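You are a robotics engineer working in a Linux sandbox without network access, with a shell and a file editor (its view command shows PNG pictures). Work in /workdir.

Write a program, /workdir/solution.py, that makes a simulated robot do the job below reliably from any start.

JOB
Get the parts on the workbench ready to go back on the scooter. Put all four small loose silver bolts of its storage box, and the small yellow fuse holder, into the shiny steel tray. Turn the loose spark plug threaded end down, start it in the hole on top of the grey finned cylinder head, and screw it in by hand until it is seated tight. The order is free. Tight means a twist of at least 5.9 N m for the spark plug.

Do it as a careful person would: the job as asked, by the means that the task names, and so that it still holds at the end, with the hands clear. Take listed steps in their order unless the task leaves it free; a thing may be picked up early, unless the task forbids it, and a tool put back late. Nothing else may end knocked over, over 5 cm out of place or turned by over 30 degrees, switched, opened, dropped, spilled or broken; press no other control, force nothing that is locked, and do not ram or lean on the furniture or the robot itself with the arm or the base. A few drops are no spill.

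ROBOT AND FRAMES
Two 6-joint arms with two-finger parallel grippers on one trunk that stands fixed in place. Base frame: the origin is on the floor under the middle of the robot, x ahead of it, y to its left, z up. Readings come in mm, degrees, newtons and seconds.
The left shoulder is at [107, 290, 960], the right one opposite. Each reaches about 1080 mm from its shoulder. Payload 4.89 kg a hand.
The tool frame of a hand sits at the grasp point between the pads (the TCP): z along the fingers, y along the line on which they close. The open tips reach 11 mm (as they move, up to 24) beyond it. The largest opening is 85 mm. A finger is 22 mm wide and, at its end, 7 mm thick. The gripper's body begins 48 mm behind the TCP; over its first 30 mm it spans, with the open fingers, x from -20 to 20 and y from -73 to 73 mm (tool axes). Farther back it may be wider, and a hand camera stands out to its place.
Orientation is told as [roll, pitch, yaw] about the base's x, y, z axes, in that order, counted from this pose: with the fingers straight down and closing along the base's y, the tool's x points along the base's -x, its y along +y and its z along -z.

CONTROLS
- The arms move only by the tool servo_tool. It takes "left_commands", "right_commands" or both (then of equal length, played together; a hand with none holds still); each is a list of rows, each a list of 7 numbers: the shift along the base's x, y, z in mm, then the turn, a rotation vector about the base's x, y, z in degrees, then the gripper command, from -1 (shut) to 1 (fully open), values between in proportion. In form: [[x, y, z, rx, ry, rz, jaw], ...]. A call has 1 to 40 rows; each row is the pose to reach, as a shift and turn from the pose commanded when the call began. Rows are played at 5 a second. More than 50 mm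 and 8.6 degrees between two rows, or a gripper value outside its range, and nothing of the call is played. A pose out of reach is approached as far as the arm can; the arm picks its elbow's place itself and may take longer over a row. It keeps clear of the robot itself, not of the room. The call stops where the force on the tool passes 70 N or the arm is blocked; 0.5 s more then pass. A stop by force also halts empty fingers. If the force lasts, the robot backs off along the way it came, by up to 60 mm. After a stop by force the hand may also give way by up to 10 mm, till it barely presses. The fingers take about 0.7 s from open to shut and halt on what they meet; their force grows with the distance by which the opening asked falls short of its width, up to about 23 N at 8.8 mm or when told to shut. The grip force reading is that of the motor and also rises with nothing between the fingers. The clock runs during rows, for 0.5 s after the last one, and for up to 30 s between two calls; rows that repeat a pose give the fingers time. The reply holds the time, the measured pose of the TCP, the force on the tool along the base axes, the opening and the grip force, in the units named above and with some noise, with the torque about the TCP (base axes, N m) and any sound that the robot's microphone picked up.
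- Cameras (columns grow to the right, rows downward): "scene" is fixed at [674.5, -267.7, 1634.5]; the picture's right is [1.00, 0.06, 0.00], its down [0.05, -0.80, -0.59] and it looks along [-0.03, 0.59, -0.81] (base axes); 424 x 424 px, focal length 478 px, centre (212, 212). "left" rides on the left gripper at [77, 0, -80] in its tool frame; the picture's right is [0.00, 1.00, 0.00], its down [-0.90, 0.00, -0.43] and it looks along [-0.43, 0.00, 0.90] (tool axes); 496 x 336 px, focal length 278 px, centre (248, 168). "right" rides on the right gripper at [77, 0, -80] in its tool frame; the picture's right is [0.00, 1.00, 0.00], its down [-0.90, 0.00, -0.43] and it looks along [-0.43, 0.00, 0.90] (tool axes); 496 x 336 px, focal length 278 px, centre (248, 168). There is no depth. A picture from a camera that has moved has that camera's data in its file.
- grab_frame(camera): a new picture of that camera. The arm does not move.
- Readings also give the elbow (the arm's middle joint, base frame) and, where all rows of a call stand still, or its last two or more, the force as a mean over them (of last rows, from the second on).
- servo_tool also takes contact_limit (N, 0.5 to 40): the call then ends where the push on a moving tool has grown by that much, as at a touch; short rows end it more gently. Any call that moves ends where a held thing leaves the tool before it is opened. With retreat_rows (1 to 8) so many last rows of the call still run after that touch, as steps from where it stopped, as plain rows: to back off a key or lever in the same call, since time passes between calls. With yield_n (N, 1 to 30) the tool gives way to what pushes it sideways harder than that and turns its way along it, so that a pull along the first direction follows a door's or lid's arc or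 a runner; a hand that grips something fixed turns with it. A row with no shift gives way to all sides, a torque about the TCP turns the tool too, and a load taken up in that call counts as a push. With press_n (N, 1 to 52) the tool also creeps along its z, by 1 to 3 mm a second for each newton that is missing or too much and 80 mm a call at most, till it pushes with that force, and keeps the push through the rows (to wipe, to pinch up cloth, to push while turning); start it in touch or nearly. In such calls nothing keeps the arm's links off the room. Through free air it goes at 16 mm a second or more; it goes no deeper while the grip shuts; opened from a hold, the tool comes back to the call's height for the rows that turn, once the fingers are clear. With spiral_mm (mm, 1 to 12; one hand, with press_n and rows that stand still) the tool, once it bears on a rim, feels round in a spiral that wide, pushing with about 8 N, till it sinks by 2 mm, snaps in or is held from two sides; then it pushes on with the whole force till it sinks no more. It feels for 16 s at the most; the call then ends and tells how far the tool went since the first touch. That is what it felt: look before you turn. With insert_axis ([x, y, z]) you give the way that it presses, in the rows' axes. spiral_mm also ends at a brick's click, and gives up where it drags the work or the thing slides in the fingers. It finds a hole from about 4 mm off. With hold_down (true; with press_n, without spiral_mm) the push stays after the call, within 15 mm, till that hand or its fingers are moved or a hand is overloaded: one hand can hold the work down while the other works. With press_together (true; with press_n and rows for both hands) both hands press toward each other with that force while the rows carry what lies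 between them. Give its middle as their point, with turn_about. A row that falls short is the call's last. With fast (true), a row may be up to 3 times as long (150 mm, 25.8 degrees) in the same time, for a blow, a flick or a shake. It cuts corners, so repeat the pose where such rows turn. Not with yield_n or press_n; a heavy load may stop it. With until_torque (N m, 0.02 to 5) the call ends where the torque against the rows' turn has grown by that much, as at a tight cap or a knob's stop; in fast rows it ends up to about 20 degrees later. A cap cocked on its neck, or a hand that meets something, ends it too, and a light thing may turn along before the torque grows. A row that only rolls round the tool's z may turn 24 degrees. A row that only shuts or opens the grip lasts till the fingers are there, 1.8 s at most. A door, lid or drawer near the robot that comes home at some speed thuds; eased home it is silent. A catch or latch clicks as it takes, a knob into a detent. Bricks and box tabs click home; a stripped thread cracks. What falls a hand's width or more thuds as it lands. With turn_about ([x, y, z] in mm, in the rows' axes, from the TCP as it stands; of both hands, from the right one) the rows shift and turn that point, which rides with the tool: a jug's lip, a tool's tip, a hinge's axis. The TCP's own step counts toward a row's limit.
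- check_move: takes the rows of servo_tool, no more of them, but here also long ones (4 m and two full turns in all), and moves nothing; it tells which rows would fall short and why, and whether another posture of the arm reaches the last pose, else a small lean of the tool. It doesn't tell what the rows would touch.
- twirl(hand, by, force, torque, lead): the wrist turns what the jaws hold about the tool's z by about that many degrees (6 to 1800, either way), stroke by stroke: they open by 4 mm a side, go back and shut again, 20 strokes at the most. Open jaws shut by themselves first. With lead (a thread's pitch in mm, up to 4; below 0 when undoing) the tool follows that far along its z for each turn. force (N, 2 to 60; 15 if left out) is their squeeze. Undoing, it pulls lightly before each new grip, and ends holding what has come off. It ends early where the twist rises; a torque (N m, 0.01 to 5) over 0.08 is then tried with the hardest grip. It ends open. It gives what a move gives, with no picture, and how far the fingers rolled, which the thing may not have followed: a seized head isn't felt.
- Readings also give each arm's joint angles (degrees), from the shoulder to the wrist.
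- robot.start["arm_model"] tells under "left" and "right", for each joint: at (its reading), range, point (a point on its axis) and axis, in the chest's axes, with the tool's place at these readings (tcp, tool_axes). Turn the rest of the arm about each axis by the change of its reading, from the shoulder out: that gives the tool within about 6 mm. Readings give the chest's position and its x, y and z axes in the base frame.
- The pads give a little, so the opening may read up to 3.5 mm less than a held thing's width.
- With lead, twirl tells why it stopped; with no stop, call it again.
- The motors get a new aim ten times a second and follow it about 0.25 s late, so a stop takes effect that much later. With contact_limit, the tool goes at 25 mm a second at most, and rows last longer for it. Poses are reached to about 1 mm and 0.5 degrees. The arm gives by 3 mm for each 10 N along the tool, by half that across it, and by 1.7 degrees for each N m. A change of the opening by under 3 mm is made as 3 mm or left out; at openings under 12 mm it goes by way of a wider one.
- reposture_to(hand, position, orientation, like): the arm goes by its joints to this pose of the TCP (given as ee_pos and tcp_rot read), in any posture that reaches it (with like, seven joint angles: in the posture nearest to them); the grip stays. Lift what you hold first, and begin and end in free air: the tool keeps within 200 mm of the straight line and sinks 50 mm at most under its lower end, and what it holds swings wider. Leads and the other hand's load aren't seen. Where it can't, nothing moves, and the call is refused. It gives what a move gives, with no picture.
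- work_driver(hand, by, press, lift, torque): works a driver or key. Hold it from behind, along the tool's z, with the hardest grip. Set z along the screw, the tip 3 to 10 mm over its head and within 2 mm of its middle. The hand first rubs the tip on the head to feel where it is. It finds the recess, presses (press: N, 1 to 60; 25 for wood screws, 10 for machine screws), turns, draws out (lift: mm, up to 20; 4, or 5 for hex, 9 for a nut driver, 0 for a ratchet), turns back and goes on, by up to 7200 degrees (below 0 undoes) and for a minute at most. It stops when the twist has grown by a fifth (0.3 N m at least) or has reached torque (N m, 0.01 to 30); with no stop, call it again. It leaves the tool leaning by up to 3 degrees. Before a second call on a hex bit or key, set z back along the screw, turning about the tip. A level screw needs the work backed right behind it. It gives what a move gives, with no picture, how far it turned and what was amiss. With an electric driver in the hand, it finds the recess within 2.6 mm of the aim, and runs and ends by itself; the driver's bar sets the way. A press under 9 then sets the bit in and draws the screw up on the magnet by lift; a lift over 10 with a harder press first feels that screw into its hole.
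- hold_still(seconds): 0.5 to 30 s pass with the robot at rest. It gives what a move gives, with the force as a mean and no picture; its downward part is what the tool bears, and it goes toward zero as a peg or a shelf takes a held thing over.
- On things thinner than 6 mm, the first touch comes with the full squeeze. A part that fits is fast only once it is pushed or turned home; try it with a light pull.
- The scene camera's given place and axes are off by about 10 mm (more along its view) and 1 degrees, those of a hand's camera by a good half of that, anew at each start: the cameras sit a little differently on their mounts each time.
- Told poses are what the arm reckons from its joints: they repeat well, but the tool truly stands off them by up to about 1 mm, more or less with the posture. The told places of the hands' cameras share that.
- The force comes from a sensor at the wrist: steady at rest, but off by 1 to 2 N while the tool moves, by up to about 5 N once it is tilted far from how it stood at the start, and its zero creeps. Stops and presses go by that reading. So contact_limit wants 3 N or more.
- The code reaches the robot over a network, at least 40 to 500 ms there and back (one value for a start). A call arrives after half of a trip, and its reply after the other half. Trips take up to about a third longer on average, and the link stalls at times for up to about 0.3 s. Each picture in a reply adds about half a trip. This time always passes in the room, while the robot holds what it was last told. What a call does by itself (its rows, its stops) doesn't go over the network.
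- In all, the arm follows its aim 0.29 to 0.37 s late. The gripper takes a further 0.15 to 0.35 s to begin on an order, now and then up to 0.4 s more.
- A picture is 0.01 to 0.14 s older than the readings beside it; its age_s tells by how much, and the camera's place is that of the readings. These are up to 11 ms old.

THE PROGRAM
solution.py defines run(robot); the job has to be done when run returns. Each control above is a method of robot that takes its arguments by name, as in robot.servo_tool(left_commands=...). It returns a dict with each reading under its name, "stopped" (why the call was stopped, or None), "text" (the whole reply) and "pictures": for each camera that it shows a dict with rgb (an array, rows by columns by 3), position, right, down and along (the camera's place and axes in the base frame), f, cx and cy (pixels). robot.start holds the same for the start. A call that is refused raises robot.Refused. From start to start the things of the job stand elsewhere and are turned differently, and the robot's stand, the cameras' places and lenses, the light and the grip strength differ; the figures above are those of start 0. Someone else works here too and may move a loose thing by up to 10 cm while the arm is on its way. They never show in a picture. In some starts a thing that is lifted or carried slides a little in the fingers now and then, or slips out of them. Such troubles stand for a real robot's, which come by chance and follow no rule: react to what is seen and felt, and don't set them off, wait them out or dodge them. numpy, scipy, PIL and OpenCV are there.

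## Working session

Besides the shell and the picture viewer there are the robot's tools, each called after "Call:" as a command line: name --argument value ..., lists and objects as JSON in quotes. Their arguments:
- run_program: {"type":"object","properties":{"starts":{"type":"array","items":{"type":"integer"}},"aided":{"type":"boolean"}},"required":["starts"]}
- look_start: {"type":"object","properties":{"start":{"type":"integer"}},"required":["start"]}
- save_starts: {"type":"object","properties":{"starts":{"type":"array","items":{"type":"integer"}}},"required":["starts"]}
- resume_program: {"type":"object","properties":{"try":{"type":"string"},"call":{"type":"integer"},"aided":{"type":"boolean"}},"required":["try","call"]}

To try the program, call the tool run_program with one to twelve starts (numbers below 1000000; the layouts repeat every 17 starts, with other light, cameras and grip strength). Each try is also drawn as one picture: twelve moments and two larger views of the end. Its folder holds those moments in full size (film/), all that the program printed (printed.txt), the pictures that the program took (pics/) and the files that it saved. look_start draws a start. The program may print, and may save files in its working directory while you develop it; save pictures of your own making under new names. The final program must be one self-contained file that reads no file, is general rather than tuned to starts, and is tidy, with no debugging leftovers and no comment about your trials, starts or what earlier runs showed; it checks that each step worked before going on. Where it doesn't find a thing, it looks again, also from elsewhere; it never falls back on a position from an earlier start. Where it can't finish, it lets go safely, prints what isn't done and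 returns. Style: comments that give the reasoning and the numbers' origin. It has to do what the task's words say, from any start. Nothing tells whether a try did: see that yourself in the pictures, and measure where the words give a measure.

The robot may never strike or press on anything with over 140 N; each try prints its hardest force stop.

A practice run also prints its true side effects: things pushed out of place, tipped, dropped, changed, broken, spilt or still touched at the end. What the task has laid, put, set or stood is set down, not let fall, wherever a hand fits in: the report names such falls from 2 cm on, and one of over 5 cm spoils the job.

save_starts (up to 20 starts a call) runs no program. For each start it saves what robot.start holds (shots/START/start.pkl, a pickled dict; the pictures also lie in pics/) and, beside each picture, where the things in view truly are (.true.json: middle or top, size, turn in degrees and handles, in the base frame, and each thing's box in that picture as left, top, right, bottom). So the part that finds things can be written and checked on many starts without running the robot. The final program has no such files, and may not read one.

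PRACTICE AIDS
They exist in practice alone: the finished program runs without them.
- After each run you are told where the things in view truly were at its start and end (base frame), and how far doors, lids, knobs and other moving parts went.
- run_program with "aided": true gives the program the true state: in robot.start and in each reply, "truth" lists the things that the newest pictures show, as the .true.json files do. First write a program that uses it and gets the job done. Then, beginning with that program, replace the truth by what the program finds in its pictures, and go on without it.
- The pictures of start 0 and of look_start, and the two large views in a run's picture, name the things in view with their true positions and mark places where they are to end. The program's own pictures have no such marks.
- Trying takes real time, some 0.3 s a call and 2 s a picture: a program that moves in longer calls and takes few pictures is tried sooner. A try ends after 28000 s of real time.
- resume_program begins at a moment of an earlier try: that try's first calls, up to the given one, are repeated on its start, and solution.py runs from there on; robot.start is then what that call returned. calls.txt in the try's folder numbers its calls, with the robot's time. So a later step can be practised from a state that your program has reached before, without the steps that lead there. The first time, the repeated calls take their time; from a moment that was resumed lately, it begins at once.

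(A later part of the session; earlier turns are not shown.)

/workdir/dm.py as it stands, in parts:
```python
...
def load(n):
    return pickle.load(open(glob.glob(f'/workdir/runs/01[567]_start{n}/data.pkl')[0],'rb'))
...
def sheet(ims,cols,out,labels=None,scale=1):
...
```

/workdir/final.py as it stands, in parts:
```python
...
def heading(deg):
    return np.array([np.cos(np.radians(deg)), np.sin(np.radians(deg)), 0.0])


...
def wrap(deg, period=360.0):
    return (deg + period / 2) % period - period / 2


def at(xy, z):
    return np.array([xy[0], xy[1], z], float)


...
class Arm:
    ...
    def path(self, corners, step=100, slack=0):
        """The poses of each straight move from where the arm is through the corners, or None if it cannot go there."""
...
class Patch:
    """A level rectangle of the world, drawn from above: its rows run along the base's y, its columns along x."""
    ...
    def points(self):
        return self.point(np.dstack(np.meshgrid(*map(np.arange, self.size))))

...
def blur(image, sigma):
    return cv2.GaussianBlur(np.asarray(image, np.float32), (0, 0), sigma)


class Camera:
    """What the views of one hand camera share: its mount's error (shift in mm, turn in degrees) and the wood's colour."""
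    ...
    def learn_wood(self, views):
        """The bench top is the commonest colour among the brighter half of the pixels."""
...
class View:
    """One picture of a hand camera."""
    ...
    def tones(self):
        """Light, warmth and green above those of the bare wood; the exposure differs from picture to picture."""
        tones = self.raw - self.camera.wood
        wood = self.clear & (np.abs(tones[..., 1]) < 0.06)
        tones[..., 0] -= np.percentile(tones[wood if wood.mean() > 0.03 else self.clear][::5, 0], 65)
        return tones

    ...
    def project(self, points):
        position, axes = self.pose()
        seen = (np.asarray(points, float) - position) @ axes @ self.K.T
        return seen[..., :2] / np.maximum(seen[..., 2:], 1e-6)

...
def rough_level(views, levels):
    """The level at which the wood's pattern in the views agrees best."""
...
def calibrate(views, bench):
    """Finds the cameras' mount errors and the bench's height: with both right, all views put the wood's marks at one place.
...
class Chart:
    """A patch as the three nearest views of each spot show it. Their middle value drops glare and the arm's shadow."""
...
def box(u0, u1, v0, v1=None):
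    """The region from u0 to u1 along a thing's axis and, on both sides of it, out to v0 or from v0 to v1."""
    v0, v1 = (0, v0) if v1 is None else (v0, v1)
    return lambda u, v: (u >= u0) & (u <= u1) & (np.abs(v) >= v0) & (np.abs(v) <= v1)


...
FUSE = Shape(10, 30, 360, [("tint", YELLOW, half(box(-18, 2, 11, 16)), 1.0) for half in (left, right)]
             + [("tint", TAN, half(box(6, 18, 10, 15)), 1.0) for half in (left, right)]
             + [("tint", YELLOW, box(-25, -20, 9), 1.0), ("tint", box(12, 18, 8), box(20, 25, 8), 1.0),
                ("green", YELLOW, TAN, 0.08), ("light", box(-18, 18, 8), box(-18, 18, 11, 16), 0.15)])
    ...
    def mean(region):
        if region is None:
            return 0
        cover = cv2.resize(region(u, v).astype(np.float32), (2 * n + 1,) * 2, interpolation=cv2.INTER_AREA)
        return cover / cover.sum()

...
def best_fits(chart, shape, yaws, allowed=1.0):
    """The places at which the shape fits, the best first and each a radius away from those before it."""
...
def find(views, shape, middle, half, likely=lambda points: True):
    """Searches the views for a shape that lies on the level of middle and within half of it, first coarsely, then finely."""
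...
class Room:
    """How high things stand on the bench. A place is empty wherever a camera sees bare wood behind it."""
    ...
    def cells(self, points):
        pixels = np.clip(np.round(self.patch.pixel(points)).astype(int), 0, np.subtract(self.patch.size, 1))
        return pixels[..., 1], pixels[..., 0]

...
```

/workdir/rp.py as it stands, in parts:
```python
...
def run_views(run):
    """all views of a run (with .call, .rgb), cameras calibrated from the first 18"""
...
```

View /workdir/runs/062_start605/film.png

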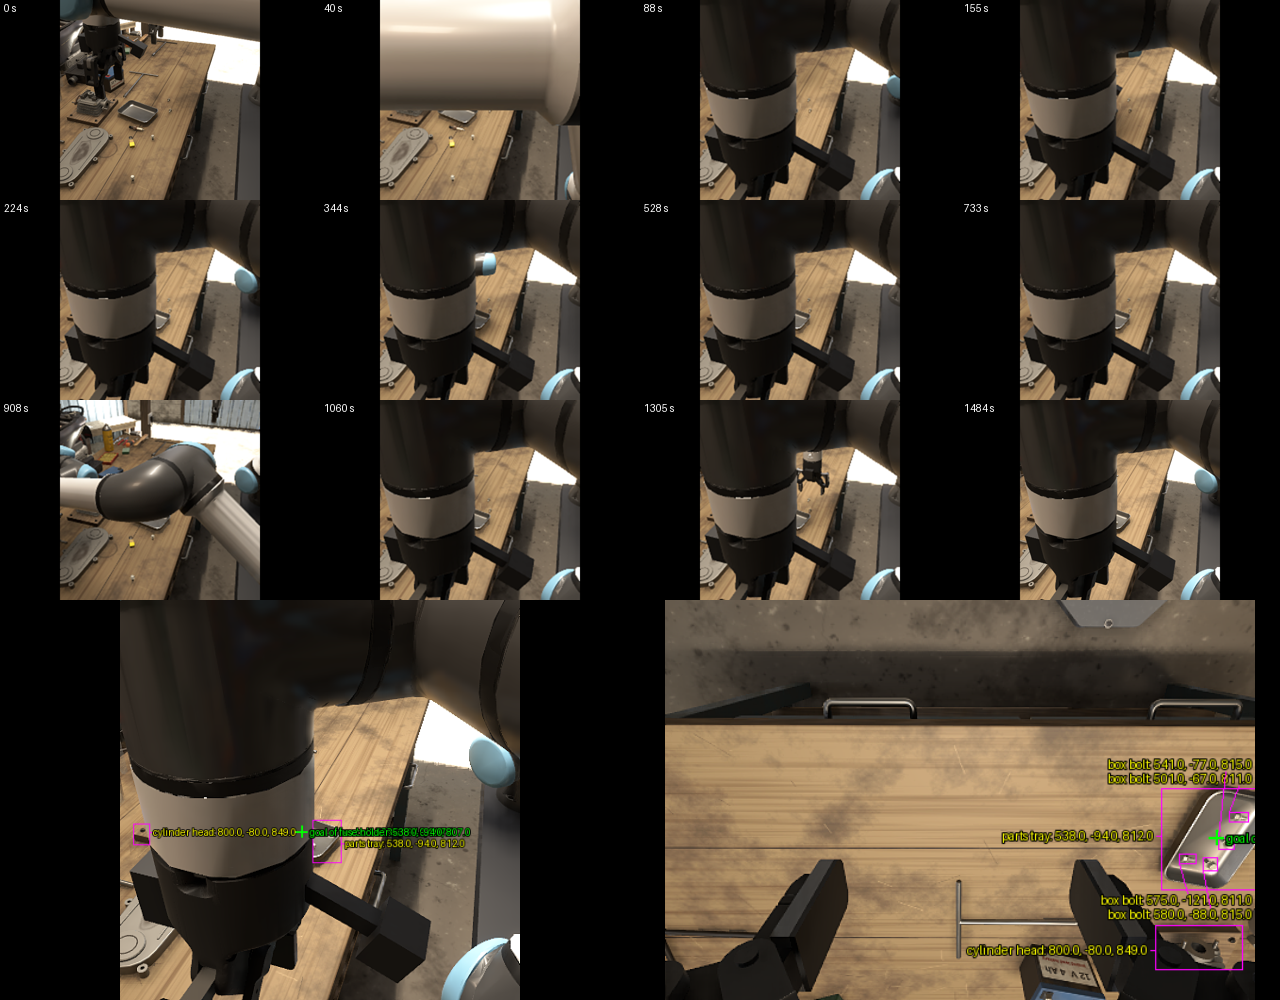

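```bash
cd /workdir && cat runs/062_start605/pics/007_left.json; echo; head -12 runs/062_start605/calls.txt | cut -c1-200; cat dm.py; python - <<'E'
import glob,json
for p in sorted(glob.glob('/workdir/runs/062_start605/pics/*.json')):
    j=json.load(open(p)); print(p.split('/')[-1][:-5],[round(x) for x in j['position']],end=' | ')
E
```

```text
{"position": [419.7, 430.8, 1200.2], "right": [0.0012, 1.0, 0.0018], "down": [0.9903, -0.0014, 0.1384], "along": [0.1384, 0.0017, -0.9903], "f": 277.7, "cx": 248.0, "cy": 168.0, "age_s": 0.015}
1 2.4 s servo_tool
2 4.7 s servo_tool
3 5.8 s servo_tool
4 8.5 s servo_tool
5 9.7 s hold_still
6 9.9 s grab_frame
7 13.2 s servo_tool
8 14.5 s hold_still
9 14.7 s grab_frame
10 16.7 s servo_tool
11 17.9 s hold_still
12 18.1 s grab_frame
import sys,pickle,cv2,numpy as np,glob
def load(n):
    return pickle.load(open(glob.glob(f'/workdir/runs/01[567]_start{n}/data.pkl')[0],'rb'))
ALL=[0,6,13,18,19,20,21,22,24,25,26,27,28,29,31,32,33,34,9,16,12]
def sheet(ims,cols,out,labels=None,scale=1):
    ims=[np.ascontiguousarray(cv2.resize(np.clip(i,0,255).astype(np.uint8),None,fx=scale,fy=scale,interpolation=cv2.INTER_CUBIC if scale>1 else cv2.INTER_AREA)) for i in ims]
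    ims=[i if i.ndim==3 else cv2.cvtColor(i,cv2.COLOR_GRAY2RGB) for i in ims]
    if labels:
        for i,l in zip(ims,labels): cv2.putText(i,str(l),(3,13),0,0.45,(255,255,0),1)
    h=max(i.shape[0] for i in ims); w=max(i.shape[1] for i in ims)
    ims=[cv2.copyMakeBorder(i,0,h-i.shape[0],0,w-i.shape[1],0) for i in ims]
    while len(ims)%cols: ims.append(np.zeros_like(ims[0]))
    cv2.imwrite(out,np.vstack([np.hstack(ims[r:r+cols]) for r in range(0,len(ims),cols)])[...,::-1])
sys.path.insert(0,'/workdir/src')
np.set_printoptions(precision=2,suppress=True,linewidth=160)
def views(n,tags=None):
    from b_views import View,Camera
    d=load(n); bench,M=pickle.load(open('/workdir/cal.pkl','rb'))[n]
    C={s:Camera() for s in M}; V=[]
    for s in d['shots']:
        v=View(s['pic'],C[s['side']],s['width']); v.shot=s; v.rgb=s['pic']['rgb'].astype(np.float32); V.append(v)
    for s in C: C[s].mount[:]=M[s]; C[s].learn_wood([v for v in V if v.camera is C[s] and v.shot['tag'] in('survey','calib')])
    return d,bench,[v for v in V if tags is None or v.shot['tag'] in tags]
def things(d,name): return [t for t in d['T'] if t['name']==name]
000_left [444, 207, 1228] | 000_right [484, -278, 1180] | 000_scene [262, 626, 1420] | 007_left [420, 431, 1200] | 011_left [211, 201, 1199] | 014_left [420, 130, 1200] | 018_left [539, 131, 1200] | 022_left [621, 260, 1200] | 025_left [690, 150, 1200] | 029_left [730, 431, 1200] | 032_left [560, 430, 1200] | 036_left [660, 401, 1200] | 040_left [780, 330, 1200] | 044_left [620, 61, 1200] | 050_right [420, -429, 1200] | 054_right [210, -201, 1200] | 057_right [420, -130, 1199] | 061_right [540, -131, 1199] | 065_right [620, -260, 1199] | 068_right [690, -151, 1199] | 072_right [730, -430, 1200] | 075_right [560, -430, 1199] | 079_right [660, -400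, 1200] | 083_right [781, -331, 1199] | 087_right [619, -60, 1200] | 094_right [863, -125, 1060] | 098_right [729, -113, 1059] | 103_right [806, -3, 1059] | 108_right [480, -18, 989] | 123_right [381, -398, 1199] | 126_right [173, -169, 1201] | 130_right [381, -98, 1198] | 133_right [502, -98, 1200] | 136_right [581, -228, 1200] | 140_right [652, -118, 1199] | 143_right [691, -398, 1199] | 146_right [522, -398, 1200] | 150_right [622, -369, 1200] | 153_right [742, -298, 1199] | 156_right [582, -28, 1200] | 164_left [381, 463, 1200] | 168_left [173, 232, 1200] | 171_left [380, 163, 1200] | 174_left [502, 162, 1200] | 177_left [582, 292, 1200] | 181_left [652, 182, 1201] | 184_left [691, 461, 1200] | 187_left [523, 462, 1200] | 191_left [622, 432, 1200] | 194_left [741, 363, 1200] | 197_left [582, 93, 1200] | 203_right [862, -126, 1060] | 207_right [729, -113, 1059] | 212_right [806, -3, 1060] | 216_right [481, -20, 989] | 228_right [498, -12, 989] | 253_right [366, 71, 989] | 441_left [891, 337, 1082] | 522_left [428, 382, 1200] | 525_left [219, 151, 1200] | 528_left [428, 82, 1200] | 531_left [549, 82, 1200] | 534_left [629, 211, 1200] | 537_left [699, 101, 1200] | 540_left [739, 380, 1199] | 543_left [568, 382, 1200] | 546_left [669, 352, 1200] | 549_left [789, 281, 1200] | 553_left [629, 12, 1201] | 558_right [429, -479, 1199] | 561_right [219, -250, 1200] | 564_right [428, -179, 1199] | 567_right [548, -178, 1200] | 570_right [630, -309, 1200] | 573_right [698, -199, 1199] | 576_right [739, -480, 1200] | 579_right [568, -480, 1199] | 582_right [669, -450, 1200] | 585_right [788, -380, 1199] | 589_right [628, -110, 1200] | 595_right [445, -387, 1199] | 598_right [235, -158, 1200] | 601_right [445, -86, 1199] | 604_right [565, -88, 1200] | 608_right [645, -216, 1200] |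 611_right [714, -107, 1198] | 614_right [755, -387, 1199] | 617_right [584, -387, 1200] | 620_right [686, -357, 1200] | 623_right [805, -287, 1199] | 626_right [645, -17, 1199] | 630_left [445, 474, 1199] | 633_left [235, 244, 1200] | 636_left [445, 174, 1200] | 639_left [566, 174, 1200] | 642_left [645, 304, 1200] | 645_left [715, 194, 1200] | 649_left [755, 474, 1200] | 652_left [585, 474, 1200] | 655_left [685, 444, 1200] | 658_left [805, 374, 1200] | 661_left [645, 104, 1200] | 665_left [373, 413, 1201] | 668_left [163, 184, 1199] | 672_left [373, 113, 1200] | 675_left [492, 113, 1201] | 678_left [573, 243, 1200] | 681_left [643, 134, 1200] | 684_left [683, 412, 1200] | 687_left [512, 414, 1199] | 690_left [614, 384, 1201] | 693_left [733, 313, 1200] | 696_left [573, 43, 1199] | 700_right [373, -448, 1200] | 703_right [164, -217, 1200] | 706_right [373, -146, 1200] | 709_right [493, -146, 1200] | 712_right [573, -277, 1199] | 716_right [643, -168, 1199] | 719_right [683, -447, 1200] | 722_right [513, -447, 1200] | 725_right [613, -417, 1200] | 728_right [733, -348, 1198] | 731_right [573, -77, 1200] | 735_right [410, -68, 1095] | 740_right [468, -264, 988] | 766_right [410, -66, 1095] | 770_right [422, -47, 988] | 794_right [410, -67, 1095] | 798_right [495, -344, 988] | 822_right [410, -66, 1095] | 827_left [404, 248, 989] | 851_left [410, -65, 1096] | 
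```

```bash
cd /workdir && cat > pr.py <<'E'
"""offline access to a clean run through its pictures"""
import glob,json,os
from dm import *
from i_job import *
def pic_views(run):
    C={'left':Camera(),'right':Camera()}; V=[]
    for p in sorted(glob.glob(f'/workdir/runs/{run}/pics/*.json'),key=lambda p:int(p.split('/')[-1].split('_')[0])):
        k,side=p.split('/')[-1][:-5].split('_')
        if int(k)==0: continue
        j=json.load(open(p)); j['rgb']=cv2.imread(p[:-4]+'png')[...,::-1]
        v=View(j,C[side],85); v.call=int(k); v.side=side; v.rgb=j['rgb'].astype(np.float32); V.append(v)
    S=[]
    for v in V:
        if abs(v.told[0][2]-1200)<3:
            if not S or len(S[-1])==22 or v.call-S[-1][-1].call>14: S.append([])
            S[-1].append(v)
    S=[s for s in S if len(s)>12]
    for c in C.values(): c.learn_wood([v for v in S[0] if v.camera is c])
    p=f'/workdir/runs/{run}/cal.pkl'
    if not os.path.exists(p):
        b,m=calibrate(S[0],rough_level(S[0],range(760,850,10))); pickle.dump((b,m,{s:C[s].mount for s in C}),open(p,'wb'))
    b,m,M=pickle.load(open(p,'rb'))
    for s in C: C[s].mount[:]=M[s]
    return V,S,b,m
def colour(chart):
    l,w,g=np.moveaxis(chart.tones+[0,0.65,0.03],-1,0)
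    rgb=np.dstack([l+w/2-g/3,l+2*g/3,l-w/2-g/3]); return (np.exp(rgb)*130*chart.seen[...,None])[::-1]
E
cat > t_605.py <<'E'
from pr import *
V,S,b,m=pic_views('062_start605')
print(b,[len(s) for s in S],[v.camera.wood for v in (S[0][0],S[0][-1])])
P=np.array([559,51,b]); ims=[]
for s in S:
    room=Room(s,b,m)
    f=find(s,FUSE,P,40)
    print(f, 'bulky',room.bulky[room.cells(f.point)],'carved',room.carved[room.cells(f.point)])
    ch=Chart(s,Patch(at(P,b+10),60,0.4))
    ims+=[colour(ch),(ch.tint*255)[::-1],((ch.green+0.1)*600)[::-1]]
sheet(ims,6,'v/a.png',scale=0.8)
E
python t_605.py
```

```text
799.60302745941 [22, 22, 22, 22, 22] [array([0.  , 0.51, 0.05], dtype=float32), array([0.  , 0.53, 0.05], dtype=float32)]
Found(score=0.5256580585410817, point=array([549. ,  66. , 809.6]), yaw=121.0) bulky False carved 24.0
Found(score=0.5187329367610235, point=array([549.5,  66. , 809.6]), yaw=121.0) bulky False carved 32.0
Found(score=0.6314916353226551, point=array([549. ,  66. , 809.6]), yaw=121.0) bulky False carved 24.0
Found(score=0.5457703071604473, point=array([550. ,  66. , 809.6]), yaw=122.0) bulky False carved 44.0
Found(score=0.5634334692006128, point=array([549. ,  66. , 809.6]), yaw=120.0) bulky False carved 24.0
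```

View /workdir/v/a.png

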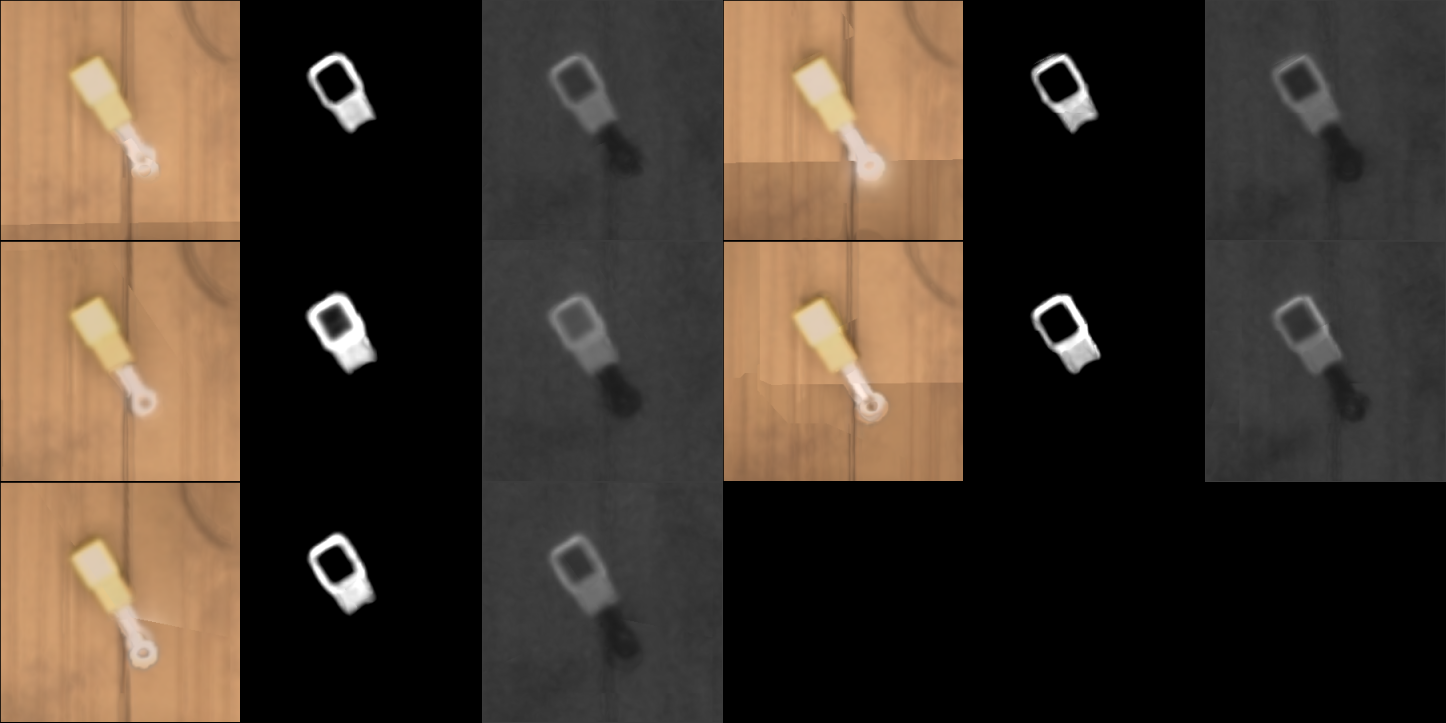

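```bash
cd /workdir && cat > t_605b.py <<'E'
from pr import *
V,S,b,m=pic_views('062_start605')
P=np.array([549,66,b+12]); ims=[];L=[]
yl=P-9*heading(-59); tan=P+12*heading(-59)
for v in S[0]+[v for v in V if v.call in(108,216,228,253)]:
    u=v.project(P)
    if 30<u[0]<466 and 30<u[1]<306 and v.clear[int(u[1]),int(u[0])]:
        x,y=np.round(u).astype(int); ims.append(v.rgb[y-30:y+30,x-30:x+30]); L.append(v.call)
        g=lambda p:v.rgb[tuple(np.round(v.project(p)).astype(int)[::-1])]
        t=lambda p:v.tones[tuple(np.round(v.project(p)).astype(int)[::-1])]
        print(v.call,g(yl),t(yl),g(tan),t(tan),g(P+30*heading(30)))
sheet(ims,6,'v/a.png',L,scale=4)
E
python t_605b.py
```

```text
14 [254. 253. 229.] [ 0.33 -0.41 -0.  ] [255. 253. 182.] [ 0.25 -0.18  0.11] [232. 189. 140.]
18 [255. 255. 243.] [ 0.51 -0.47 -0.03] [255. 251. 194.] [ 0.43 -0.24  0.07] [226. 188. 141.]
22 [255. 254. 252.] [ 0.37 -0.5  -0.05] [252. 253. 195.] [ 0.28 -0.26  0.07] [248. 203. 152.]
44 [255. 255. 238.] [ 0.44 -0.44 -0.01] [255. 252. 190.] [ 0.36 -0.22  0.08] [226. 186. 136.]
57 [255. 255. 131.] [0.3  0.13 0.28] [255. 222. 137.] [0.27 0.08 0.12] [208. 168. 118.]
61 [255. 255. 118.] [0.39 0.23 0.33] [244. 197. 121.] [0.3  0.16 0.08] [180. 145. 103.]
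108 [253. 227.  77.] [0.32 0.63 0.42] [186. 148.  88.] [0.11 0.2  0.09] [159. 126.  90.]
216 [255. 251.  90.] [0.29 0.49 0.44] [198. 158.  95.] [0.07 0.19 0.08] [171. 136.  96.]
228 [238. 213.  78.] [0.34 0.56 0.38] [190. 150.  90.] [0.19 0.19 0.08] [140. 109.  77.]
253 [255. 254. 141.] [0.57 0.05 0.23] [254. 217. 133.] [0.49 0.1  0.11] [194. 156. 109.]
```

View /workdir/v/a.png

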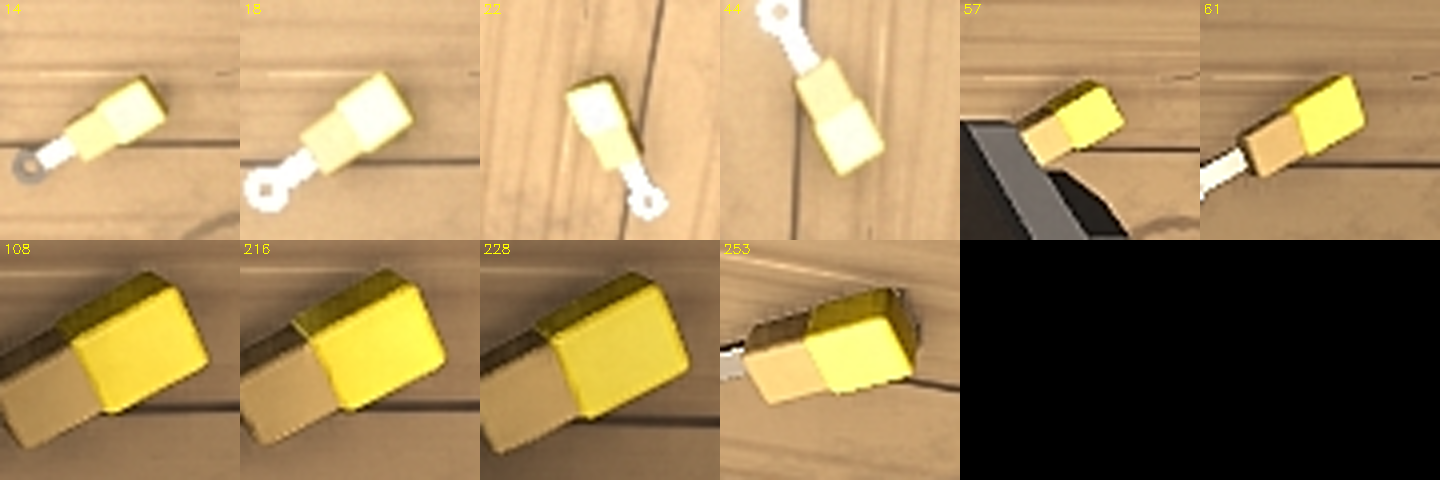

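```bash
cd /workdir; ls -d runs/05[1247]_* runs/062_* | wc -l; ls runs/*/cal.pkl | wc -l; ls runs/*/cal.pkl | tr '\n' ' '; cat > t_calall.py <<'E'
import sys,time
from pr import *
cv2.setNumThreads(1)
runs=sorted(p.split('/')[-1] for p in glob.glob('/workdir/runs/05[1247]_*')+glob.glob('/workdir/runs/062_*'))
for run in runs[int(sys.argv[1])::2]:
    t=time.time()
    try:
        V,S,b,m=pic_views(run); print(run,round(b,1),len(S),round(time.time()-t),flush=True)
    except Exception as e: print(run,'ERR',repr(e),flush=True)
E
(OMP_NUM_THREADS=1 python t_calall.py 0 > s0.out 2>&1 &) ; (OMP_NUM_THREADS=1 python t_calall.py 1 > s1.out 2>&1 &) ; sleep 60; cat s0.out s1.out
```

```text
60
110
runs/024_start0/cal.pkl runs/025_start0/cal.pkl runs/026_start0/cal.pkl runs/026_start13/cal.pkl runs/027_start0/cal.pkl runs/030_start1/cal.pkl runs/030_start10/cal.pkl runs/030_start13/cal.pkl runs/030_start6/cal.pkl runs/032_start6/cal.pkl runs/033_start1/cal.pkl runs/033_start8/cal.pkl runs/034_start13/cal.pkl runs/034_start6/cal.pkl runs/035_start1/cal.pkl runs/035_start2/cal.pkl runs/035_start3/cal.pkl runs/035_start4/cal.pkl runs/035_start5/cal.pkl runs/035_start7/cal.pkl runs/036_start10/cal.pkl runs/036_start11/cal.pkl runs/036_start12/cal.pkl runs/036_start14/cal.pkl runs/036_start15/cal.pkl runs/036_start16/cal.pkl runs/036_start8/cal.pkl runs/036_start9/cal.pkl runs/044_start11/cal.pkl runs/044_start39/cal.pkl runs/044_start40/cal.pkl runs/044_start47/cal.pkl runs/045_start42/cal.pkl runs/045_start43/cal.pkl runs/045_start47/cal.pkl runs/045_start49/cal.pkl runs/045_start50/cal.pkl runs/045_start51/cal.pkl runs/046_start52/cal.pkl runs/046_start53/cal.pkl runs/046_start55/cal.pkl runs/046_start57/cal.pkl runs/046_start58/cal.pkl runs/046_start59/cal.pkl runs/046_start60/cal.pkl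 runs/046_start61/cal.pkl runs/046_start62/cal.pkl runs/046_start63/cal.pkl runs/047_start54/cal.pkl runs/047_start56/cal.pkl runs/047_start63/cal.pkl runs/047_start64/cal.pkl runs/047_start65/cal.pkl runs/047_start66/cal.pkl runs/047_start67/cal.pkl runs/047_start68/cal.pkl runs/047_start69/cal.pkl runs/047_start70/cal.pkl runs/048_start71/cal.pkl runs/048_start72/cal.pkl runs/048_start73/cal.pkl runs/048_start74/cal.pkl runs/048_start75/cal.pkl runs/048_start76/cal.pkl runs/048_start77/cal.pkl runs/048_start78/cal.pkl runs/048_start79/cal.pkl runs/048_start80/cal.pkl runs/048_start81/cal.pkl runs/048_start82/cal.pkl runs/049_start83/cal.pkl runs/049_start84/cal.pkl runs/049_start85/cal.pkl runs/049_start86/cal.pkl runs/049_start87/cal.pkl runs/049_start88/cal.pkl runs/049_start89/cal.pkl runs/049_start90/cal.pkl runs/049_start91/cal.pkl runs/049_start92/cal.pkl runs/049_start93/cal.pkl runs/049_start94/cal.pkl runs/050_start100/cal.pkl runs/050_start101/cal.pkl runs/050_start102/cal.pkl runs/050_start103/cal.pkl runs/050_start104/cal.pkl runs/050_start105/cal.pkl runs/050_start106/cal.pkl runs/050_start95/cal.pkl runs/050_start96/cal.pkl runs/050_start97/cal.pkl runs/050_start98/cal.pkl runs/050_start99/cal.pkl runs/053_start307/cal.pkl runs/056_start409/cal.pkl runs/058_start509/cal.pkl runs/060_start512/cal.pkl runs/060_start513/cal.pkl runs/060_start514/cal.pkl runs/060_start515/cal.pkl runs/060_start516/cal.pkl runs/060_start520/cal.pkl runs/060_start526/cal.pkl runs/060_start528/cal.pkl runs/060_start533/cal.pkl runs/060_start537/cal.pkl runs/060_start543/cal.pkl runs/060_start545/cal.pkl runs/062_start605/cal.pkl 051_start204 799.8 1 21
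051_start206 799.6 1 33
051_start205 799.9 4 30
```

```bash
cd /workdir && pkill -f t_calall; cat > t_fz.py <<'E'
"""cache of charts round the fuse: merged, single survey views, close views; and the whole bench"""
import sys,time
import rp,pr
from pr import *
cv2.setNumThreads(1)
runs=sorted(p.split('/')[-2] for p in glob.glob('/workdir/runs/0[456]*/cal.pkl') if os.path.exists(p[:-7]+'rec.pkl') and int(p.split('/')[-2][:3]) in (45,46,47,48,49,50,60))+['062_start605']
os.makedirs('fz',exist_ok=True)
for run in runs[int(sys.argv[1])::2]:
    t=time.time()
    try:
        if run=='062_start605':
            V,S,b,m=pic_views(run); c=np.array([559,51,806.]); yaw=-59; S=S[0]; close=[v for v in V if v.call in(108,216,228,253)]
        else:
            V,b,m,T=rp.run_views(run); S=V[:22]; f=T['fuse holder'][0]; c=np.array(f['centre']); yaw=f.get('yaw',f.get('turn',f.get('yaw_deg')))
            if yaw is None: print(f); break
            close=[v for v in V[22:] if v.told[0][2]<1100 and any(t['name']=='fuse holder' and np.linalg.norm(np.subtract(t['centre'],c))<2 for t in v.truth or [])][:4]
        P=at(c-17*heading(yaw),b+10); patch=Patch(P,40,0.5); out=[('merged',Chart(S,patch))]
        for tag,L in (('far',S),('close',close)):
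            for v in L:
                ch=Chart([v],patch)
                if ch.seen.mean()>0.97: out.append((tag,ch))
        for _,ch in out: ch.__dict__={k:ch.__dict__[k] for k in('patch','tones','seen')}; ch.tones=ch.tones.astype(np.float16)
        big=Chart(S,Patch([650,0,b+10],(450,650),1.5)); big.__dict__={k:big.__dict__[k] for k in('patch','tones','seen')}; big.tones=big.tones.astype(np.float16)
        pickle.dump((P,yaw,out,big),open(f'fz/{run}.pkl','wb')); print(run,len(out),round(time.time()-t),flush=True)
    except Exception as e: print(run,'ERR',repr(e),flush=True)
E
(OMP_NUM_THREADS=1 python t_fz.py 0 > s0.out 2>&1 &) ; (OMP_NUM_THREADS=1 python t_fz.py 1 > s1.out 2>&1 &) ; sleep 30; cut -c1-600 s0.out s1.out
```

```text
045_start42 3 3
045_start47 4 3
045_start50 7 3
046_start52 4 3
046_start55 7 3
046_start58 7 3
046_start60 4 3
046_start62 7 3
047_start54 8 3
045_start43 4 4
045_start49 5 3
045_start51 7 3
046_start53 6 3
046_start57 2 4
046_start59 3 3
046_start61 7 3
046_start63 7 4
```

```bash
cd /workdir && sleep 100; cat s0.out s1.out | wc -l; grep -c ERR s0.out s1.out; cat > t_fz2.py <<'E'
from pr import *
cv2.setNumThreads(1)
def fill(ch):
    ch.tones=ch.tones.astype(np.float32)
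    ch.light,ch.warmth,ch.green=np.moveaxis(ch.tones,-1,0)
    ch.grey=np.clip((-ch.warmth-0.04)/0.14,0,1)
    ch.tint=np.clip((ch.green-0.02)/0.07,0,1)*np.clip(ch.light+1.5,0,1)
    disc=cv2.getStructuringElement(cv2.MORPH_ELLIPSE,(int(18/ch.patch.scale)|1,)*2)
    ch.tint2=cv2.morphologyEx(ch.tint,cv2.MORPH_CLOSE,disc)
    ch.green2=ch.green+np.maximum(-ch.warmth,0)
    return ch
ren=lambda m:[({'tint':'tint2','green':'green2'}.get(a,a),*r) for a,*r in m]
TAB=("grey",box(22,34,3),box(-34,-22,3),0.6)
SH={'old':FUSE,'fill':FUSE._replace(marks=ren(FUSE.marks)),
    'tab':FUSE._replace(radius=36,marks=ren([m for m in FUSE.marks if m[0]!='green'])+[TAB])}
if __name__=='__main__':
  R=[]
  for p in sorted(glob.glob('fz/*.pkl'))[int(sys.argv[1])::2]:
    P,yaw,out,big=pickle.load(open(p,'rb'))
    for k,(tag,ch) in enumerate(out):
        ch.patch=Patch(P,40,1.0); ch.tones=blur(ch.tones.astype(np.float32),0.6)[::2,::2]; ch.seen=ch.seen[::2,::2]; fill(ch)
        ok=np.linalg.norm(ch.patch.points()-P,axis=-1)<8; row=[p[3:-4],k,tag]
        for n,s in SH.items():
            a=next(best_fits(ch,s,yaw+np.arange(-6,7,3),ok)); b=next(best_fits(ch,s,yaw+180+np.arange(-6,7,3),ok))
            row+=[a.score,b.score,(a.point-P)@heading(yaw),wrap(a.yaw-yaw)]
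        R.append(row)
  pickle.dump(R,open(f'fzr{sys.argv[1]}.pkl','wb'))
E
time (OMP_NUM_THREADS=1 python t_fz2.py 0 & OMP_NUM_THREADS=1 python t_fz2.py 1; wait)
cat > t_fz3.py <<'E'
import pickle,numpy as np
np.set_printoptions(precision=2,suppress=True,linewidth=170)
R=pickle.load(open('fzr0.pkl','rb'))+pickle.load(open('fzr1.pkl','rb'))
for tag in('merged','far','close'):
    A=np.array([r[3:] for r in R if r[2]==tag]); print(tag,len(A))
    for k in range(A.shape[1]//4):
        a,b,u,y=A[:,4*k:4*k+4].T
        print(' ',k,'score',np.percentile(a,[0,2,10,50]),'margin',np.percentile(a-b,[0,2,10,50]),'u',np.percentile(u,[2,50,98]))
for r in R:
    if min(r[3::4])<0.75: print(r[:3],np.array(r[3:]))
E
python t_fz3.py
```

```text
75
s0.out:0
s1.out:0
merged 75
  0 score [0.   0.73 0.92 0.98] margin [-0.52  0.04  0.28  0.35] u [-1.01  0.91  4.28]
  1 score [0.92 0.92 0.94 0.99] margin [0.12 0.25 0.29 0.36] u [-1.01  0.74  2.23]
  2 score [0.64 0.65 0.91 0.97] margin [-0.18 -0.16  0.16  0.97] u [-1.52  0.83  4.02]
far 333
  0 score [0.   0.44 0.76 0.94] margin [-0.62 -0.15  0.24  0.33] u [-1.99  0.92  5.09]
  1 score [0.57 0.66 0.76 0.95] margin [-0.01  0.16  0.24  0.34] u [-1.99  0.71  3.84]
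  2 score [0.51 0.6  0.7  0.92] margin [-0.21 -0.12  0.28  0.92] u [-1.98  0.67  5.  ]
close 19
  0 score [0.79 0.8  0.94 1.02] margin [0.38 0.38 0.39 0.44] u [-1.    2.07  4.52]
  1 score [0.75 0.76 0.88 1.02] margin [0.37 0.37 0.4  0.44] u [-1.55  2.    3.31]
  2 score [0.66 0.67 0.85 0.99] margin [0.49 0.55 0.68 0.99] u [-1.55  2.06  3.31]
['045_start47', 0, 'merged'] [ 0.95  0.46 -0.03  0.    0.97  0.   -0.03  0.    0.67  0.81  3.96  3.  ]
['045_start47', 1, 'far'] [ 0.94  0.47  1.   -3.    0.96  0.14  1.   -3.    0.69  0.85  4.   -3.  ]
['045_start47', 3, 'far'] [ 0.92  0.53 -0.03  6.    0.94  0.   -0.03  6.    0.6   0.8   4.96  6.  ]
['045_start50', 5, 'far'] [0.7  0.51 2.45 6.   0.7  0.45 2.45 6.   0.68 0.   2.45 6.  ]
['046_start52', 1, 'far'] [ 0.93  0.6   1.03  6.    0.69  0.5  -1.03 -6.    0.64  0.   -1.02  6.  ]
['046_start62', 6, 'far'] [ 0.67  0.38  2.03 -6.    0.64  0.33  2.03 -6.    0.62  0.    3.03 -6.  ]
['047_start54', 2, 'far'] [ 0.56  0.7   4.99 -6.    0.98  0.82  1.84  0.    1.01  0.    1.84  0.  ]
['047_start54', 3, 'far'] [0.77 0.55 1.31 6.   0.68 0.5  0.92 6.   0.69 0.   0.92 6.  ]
['047_start54', 4, 'far'] [ 0.78  0.47  0.78  0.    0.78  0.46  0.78  0.    0.74  0.    0.78 -3.  ]
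['047_start65', 0, 'merged'] [ 0.99  0.65  2.    0.    0.99  0.59  2.    0.    0.72  0.75  4.   -3.  ]
['047_start65', 1, 'far'] [0.92 0.61 1.98 3.   0.91 0.58 1.96 3.   0.67 0.76 4.96 3.  ]
['047_start65', 3, 'far'] [ 0.99  0.64  2.   -3.    0.99  0.58  2.   -3.    0.74  0.83  4.   -6.  ]
['047_start65', 4, 'far'] [ 0.8   0.49  3.   -3.    0.79  0.45  3.   -3.    0.63  0.64  5.02 -3.  ]
['047_start67', 5, 'far'] [0.73 0.48 2.19 6.   0.73 0.44 2.19 6.   0.71 0.   3.16 6.  ]
['047_start69', 1, 'far'] [0.96 0.66 1.05 6.   0.74 0.53 0.03 6.   0.7  0.01 0.02 6.  ]
['048_start71', 3, 'far'] [0.86 0.56 0.78 6.   0.69 0.5  0.   6.   0.67 0.   0.92 6.  ]
['048_start71', 4, 'far'] [ 0.76  0.47 -0.53  0.    0.77  0.47 -0.53  0.    0.74  0.   -0.53 -3.  ]
['048_start79', 5, 'far'] [ 0.63  0.35  2.07 -6.    0.62  0.32  2.07 -6.    0.6   0.    2.07 -6.  ]
['048_start81', 0, 'merged'] [0.94 0.52 0.   3.   0.96 0.   0.   3.   0.65 0.82 4.   0.  ]
['048_start81', 1, 'far'] [ 0.9   0.5   0.03 -3.    0.91  0.28  0.03 -3.    0.65  0.77  4.07 -3.  ]
['048_start81', 3, 'far'] [0.89 0.6  0.   6.   0.9  0.49 0.   6.   0.56 0.76 4.   6.  ]
['049_start83', 4, 'far'] [ 0.62  0.41  0.74 -6.    0.6   0.38  0.74 -6.    0.55  0.    0.07 -6.  ]
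['049_start85', 6, 'close'] [ 0.82  0.    0.07 -6.    0.78  0.   -1.86  0.    0.69  0.   -1.86 -3.  ]
['049_start87', 0, 'merged'] [ 0.58  0.74  5.8  -3.    1.03  0.79  1.93  0.    0.99  0.76  2.9  -3.  ]
['049_start87', 1, 'far'] [  0.     0.62 -28.28  -6.     1.01   0.84   2.9    0.     1.05   0.     1.93   0.  ]
['049_start87', 2, 'far'] [ 0.64  0.82  5.8  -3.    1.05  0.78  2.9   0.    0.99  0.77  2.9  -3.  ]
['049_start87', 4, 'far'] [0.7  0.71 4.57 6.   0.95 0.65 4.12 0.   0.84 0.89 4.83 0.  ]
['049_start87', 5, 'far'] [ 0.72  0.5  -0.26 -6.    0.7   0.49 -0.45  6.    0.68  0.25  0.   -6.  ]
['050_start100', 4, 'far'] [ 0.67  0.44  0.07 -6.    0.63  0.4   0.07 -6.    0.6   0.    0.07 -6.  ]
['050_start104', 4, 'far'] [ 0.72  0.47  0.   -6.    0.7   0.46  0.   -6.    0.68  0.3   0.26 -6.  ]
['050_start96', 6, 'far'] [ 0.66  0.37  2.03 -3.    0.64  0.34  3.07 -6.    0.63  0.    3.07 -6.  ]
['050_start98', 0, 'merged'] [0.98 0.56 1.   0.   0.99 0.23 1.   0.   0.64 0.82 4.03 3.  ]
['050_start98', 1, 'far'] [ 0.95  0.52  1.07 -3.    0.96  0.35  1.07 -3.    0.65  0.78  5.07  0.  ]
['050_start98', 3, 'far'] [0.97 0.58 1.   3.   0.98 0.38 1.   3.   0.63 0.78 5.   6.  ]
['060_start512', 3, 'far'] [0.88 0.49 5.09 3.   0.87 0.45 4.83 3.   0.74 0.7  5.8  3.  ]
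['060_start512', 5, 'far'] [ 0.79  0.51  0.   -6.    0.68  0.48  0.26 -6.    0.67  0.13  0.26 -6.  ]
['060_start526', 5, 'far'] [0.69 0.49 2.45 3.   0.67 0.41 2.45 3.   0.66 0.   2.45 6.  ]
['060_start543', 5, 'far'] [0.7  0.48 1.93 6.   0.69 0.42 1.93 6.   0.67 0.   1.93 6.  ]
['062_start605', 0, 'merged'] [ 0.    0.52 13.69 -6.    0.92  0.8   0.34  0.    0.97  0.   -0.52  0.  ]
['062_start605', 1, 'far'] [ 0.    0.54 13.69 -6.    0.95  0.85  1.2   0.    1.02  0.   -0.17  0.  ]
['062_start605', 2, 'far'] [ 0.    0.52 13.69 -6.    0.89  0.83 -0.52  0.    0.94  0.   -1.37  0.  ]
['062_start605', 3, 'far'] [ 0.    0.45 13.69 -6.    0.73  0.74  0.    0.    0.8   0.   -0.86 -3.  ]
['062_start605', 4, 'far'] [ 0.16  0.46  7.72 -6.    0.89  0.71  0.86  0.    0.92  0.    0.    0.  ]
['045_start49', 4, 'far'] [ 0.64  0.41  0.   -6.    0.57  0.35  0.74 -6.    0.52  0.    0.74 -6.  ]
['045_start51', 6, 'close'] [ 0.79  0.25  5.03  6.    0.75  0.29  1.07  3.    0.66  0.    1.07 -3.  ]
['046_start53', 4, 'far'] [ 0.75  0.45  0.97 -6.    0.65  0.41  0.   -6.    0.62  0.24  0.26 -6.  ]
['047_start56', 6, 'far'] [ 0.74  0.51 -0.52  6.    0.73  0.5  -0.52  6.    0.72  0.   -0.52  6.  ]
['047_start64', 0, 'merged'] [0.98 0.51 0.96 0.   0.99 0.   0.96 0.   0.64 0.8  4.96 0.  ]
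['047_start64', 1, 'far'] [ 0.95  0.47  1.03 -3.    0.97  0.2   2.03 -3.    0.67  0.8   5.03 -3.  ]
['047_start64', 3, 'far'] [0.96 0.55 0.96 3.   0.97 0.2  0.96 3.   0.58 0.79 5.96 3.  ]
['047_start68', 1, 'far'] [ 0.72  0.43 -3.    6.    0.72  0.43 -1.    6.    0.69  0.    0.    3.  ]
['047_start70', 4, 'far'] [ 0.82  0.55  0.   -6.    0.72  0.52 -0.45 -6.    0.71  0.28 -0.45 -6.  ]
['048_start82', 1, 'far'] [0.95 0.63 0.98 6.   0.94 0.63 0.98 6.   0.72 0.79 2.98 6.  ]
['048_start82', 4, 'far'] [ 0.81  0.48  3.02 -3.    0.79  0.42  3.02 -3.    0.66  0.62  4.02 -3.  ]
['049_start84', 5, 'far'] [0.71 0.51 2.71 6.   0.73 0.44 2.71 6.   0.71 0.   2.71 6.  ]
['049_start86', 1, 'far'] [ 0.93  0.6   0.03  6.    0.76  0.52 -1.    0.    0.71  0.01 -1.    6.  ]
['049_start88', 2, 'far'] [ 0.48  0.45 -0.25 -6.    0.87  0.76  0.53 -3.    0.9   0.    0.53 -3.  ]
['049_start90', 6, 'far'] [ 0.73  0.49 -0.67  6.    0.71  0.46 -0.67  6.    0.68  0.   -0.52  6.  ]
['049_start92', 4, 'far'] [ 0.87  0.54  1.14 -6.    0.78  0.5   0.83  0.    0.75  0.   -0.31 -3.  ]
['050_start101', 5, 'far'] [0.76 0.47 2.19 6.   0.76 0.45 2.19 6.   0.74 0.   2.19 6.  ]
['050_start103', 2, 'far'] [ 0.9   0.6   0.03  6.    0.72  0.54 -2.02 -3.    0.68  0.   -1.02  6.  ]
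['050_start105', 1, 'far'] [ 0.53  0.4  -0.39 -6.    0.76  0.51  0.53  0.    0.8   0.    0.53 -3.  ]
['050_start105', 2, 'far'] [ 0.32  0.56  5.13 -6.    0.89  0.79  1.45 -3.    0.92  0.    1.45 -3.  ]
['050_start105', 3, 'far'] [ 0.74  0.44  0.78  0.    0.75  0.44  0.78  0.    0.72  0.   -0.14 -3.  ]
['050_start99', 1, 'far'] [0.88 0.58 1.   6.   0.92 0.61 1.   3.   0.74 0.79 2.   3.  ]
['050_start99', 4, 'far'] [ 0.72  0.44  2.02  0.    0.66  0.35  2.02 -3.    0.51  0.56  4.02 -3.  ]
['060_start513', 1, 'far'] [ 0.57  0.28 -1.17 -6.    0.76  0.49  0.14 -3.    0.81  0.    0.14 -3.  ]
['060_start513', 2, 'far'] [ 0.39  0.38  2.51 -6.    0.67  0.67  1.98  0.    0.73  0.    1.06 -6.  ]
['060_start513', 3, 'far'] [ 0.52  0.52  3.43 -6.    0.74  0.56  3.82 -6.    0.7   0.    2.51 -3.  ]
['060_start515', 6, 'far'] [0.79 0.51 1.14 6.   0.74 0.5  0.31 6.   0.72 0.   1.3  6.  ]
['060_start528', 1, 'far'] [ 0.91  0.6   0.03  6.    0.76  0.51 -0.98  6.    0.71  0.01  0.    6.  ]
['060_start545', 2, 'far'] [ 0.92  0.58  1.03  6.    0.71  0.5  -1.    6.    0.67  0.01  0.    6.  ]
real	1m37.266s
user	3m6.201s
sys	0m0.549s
```

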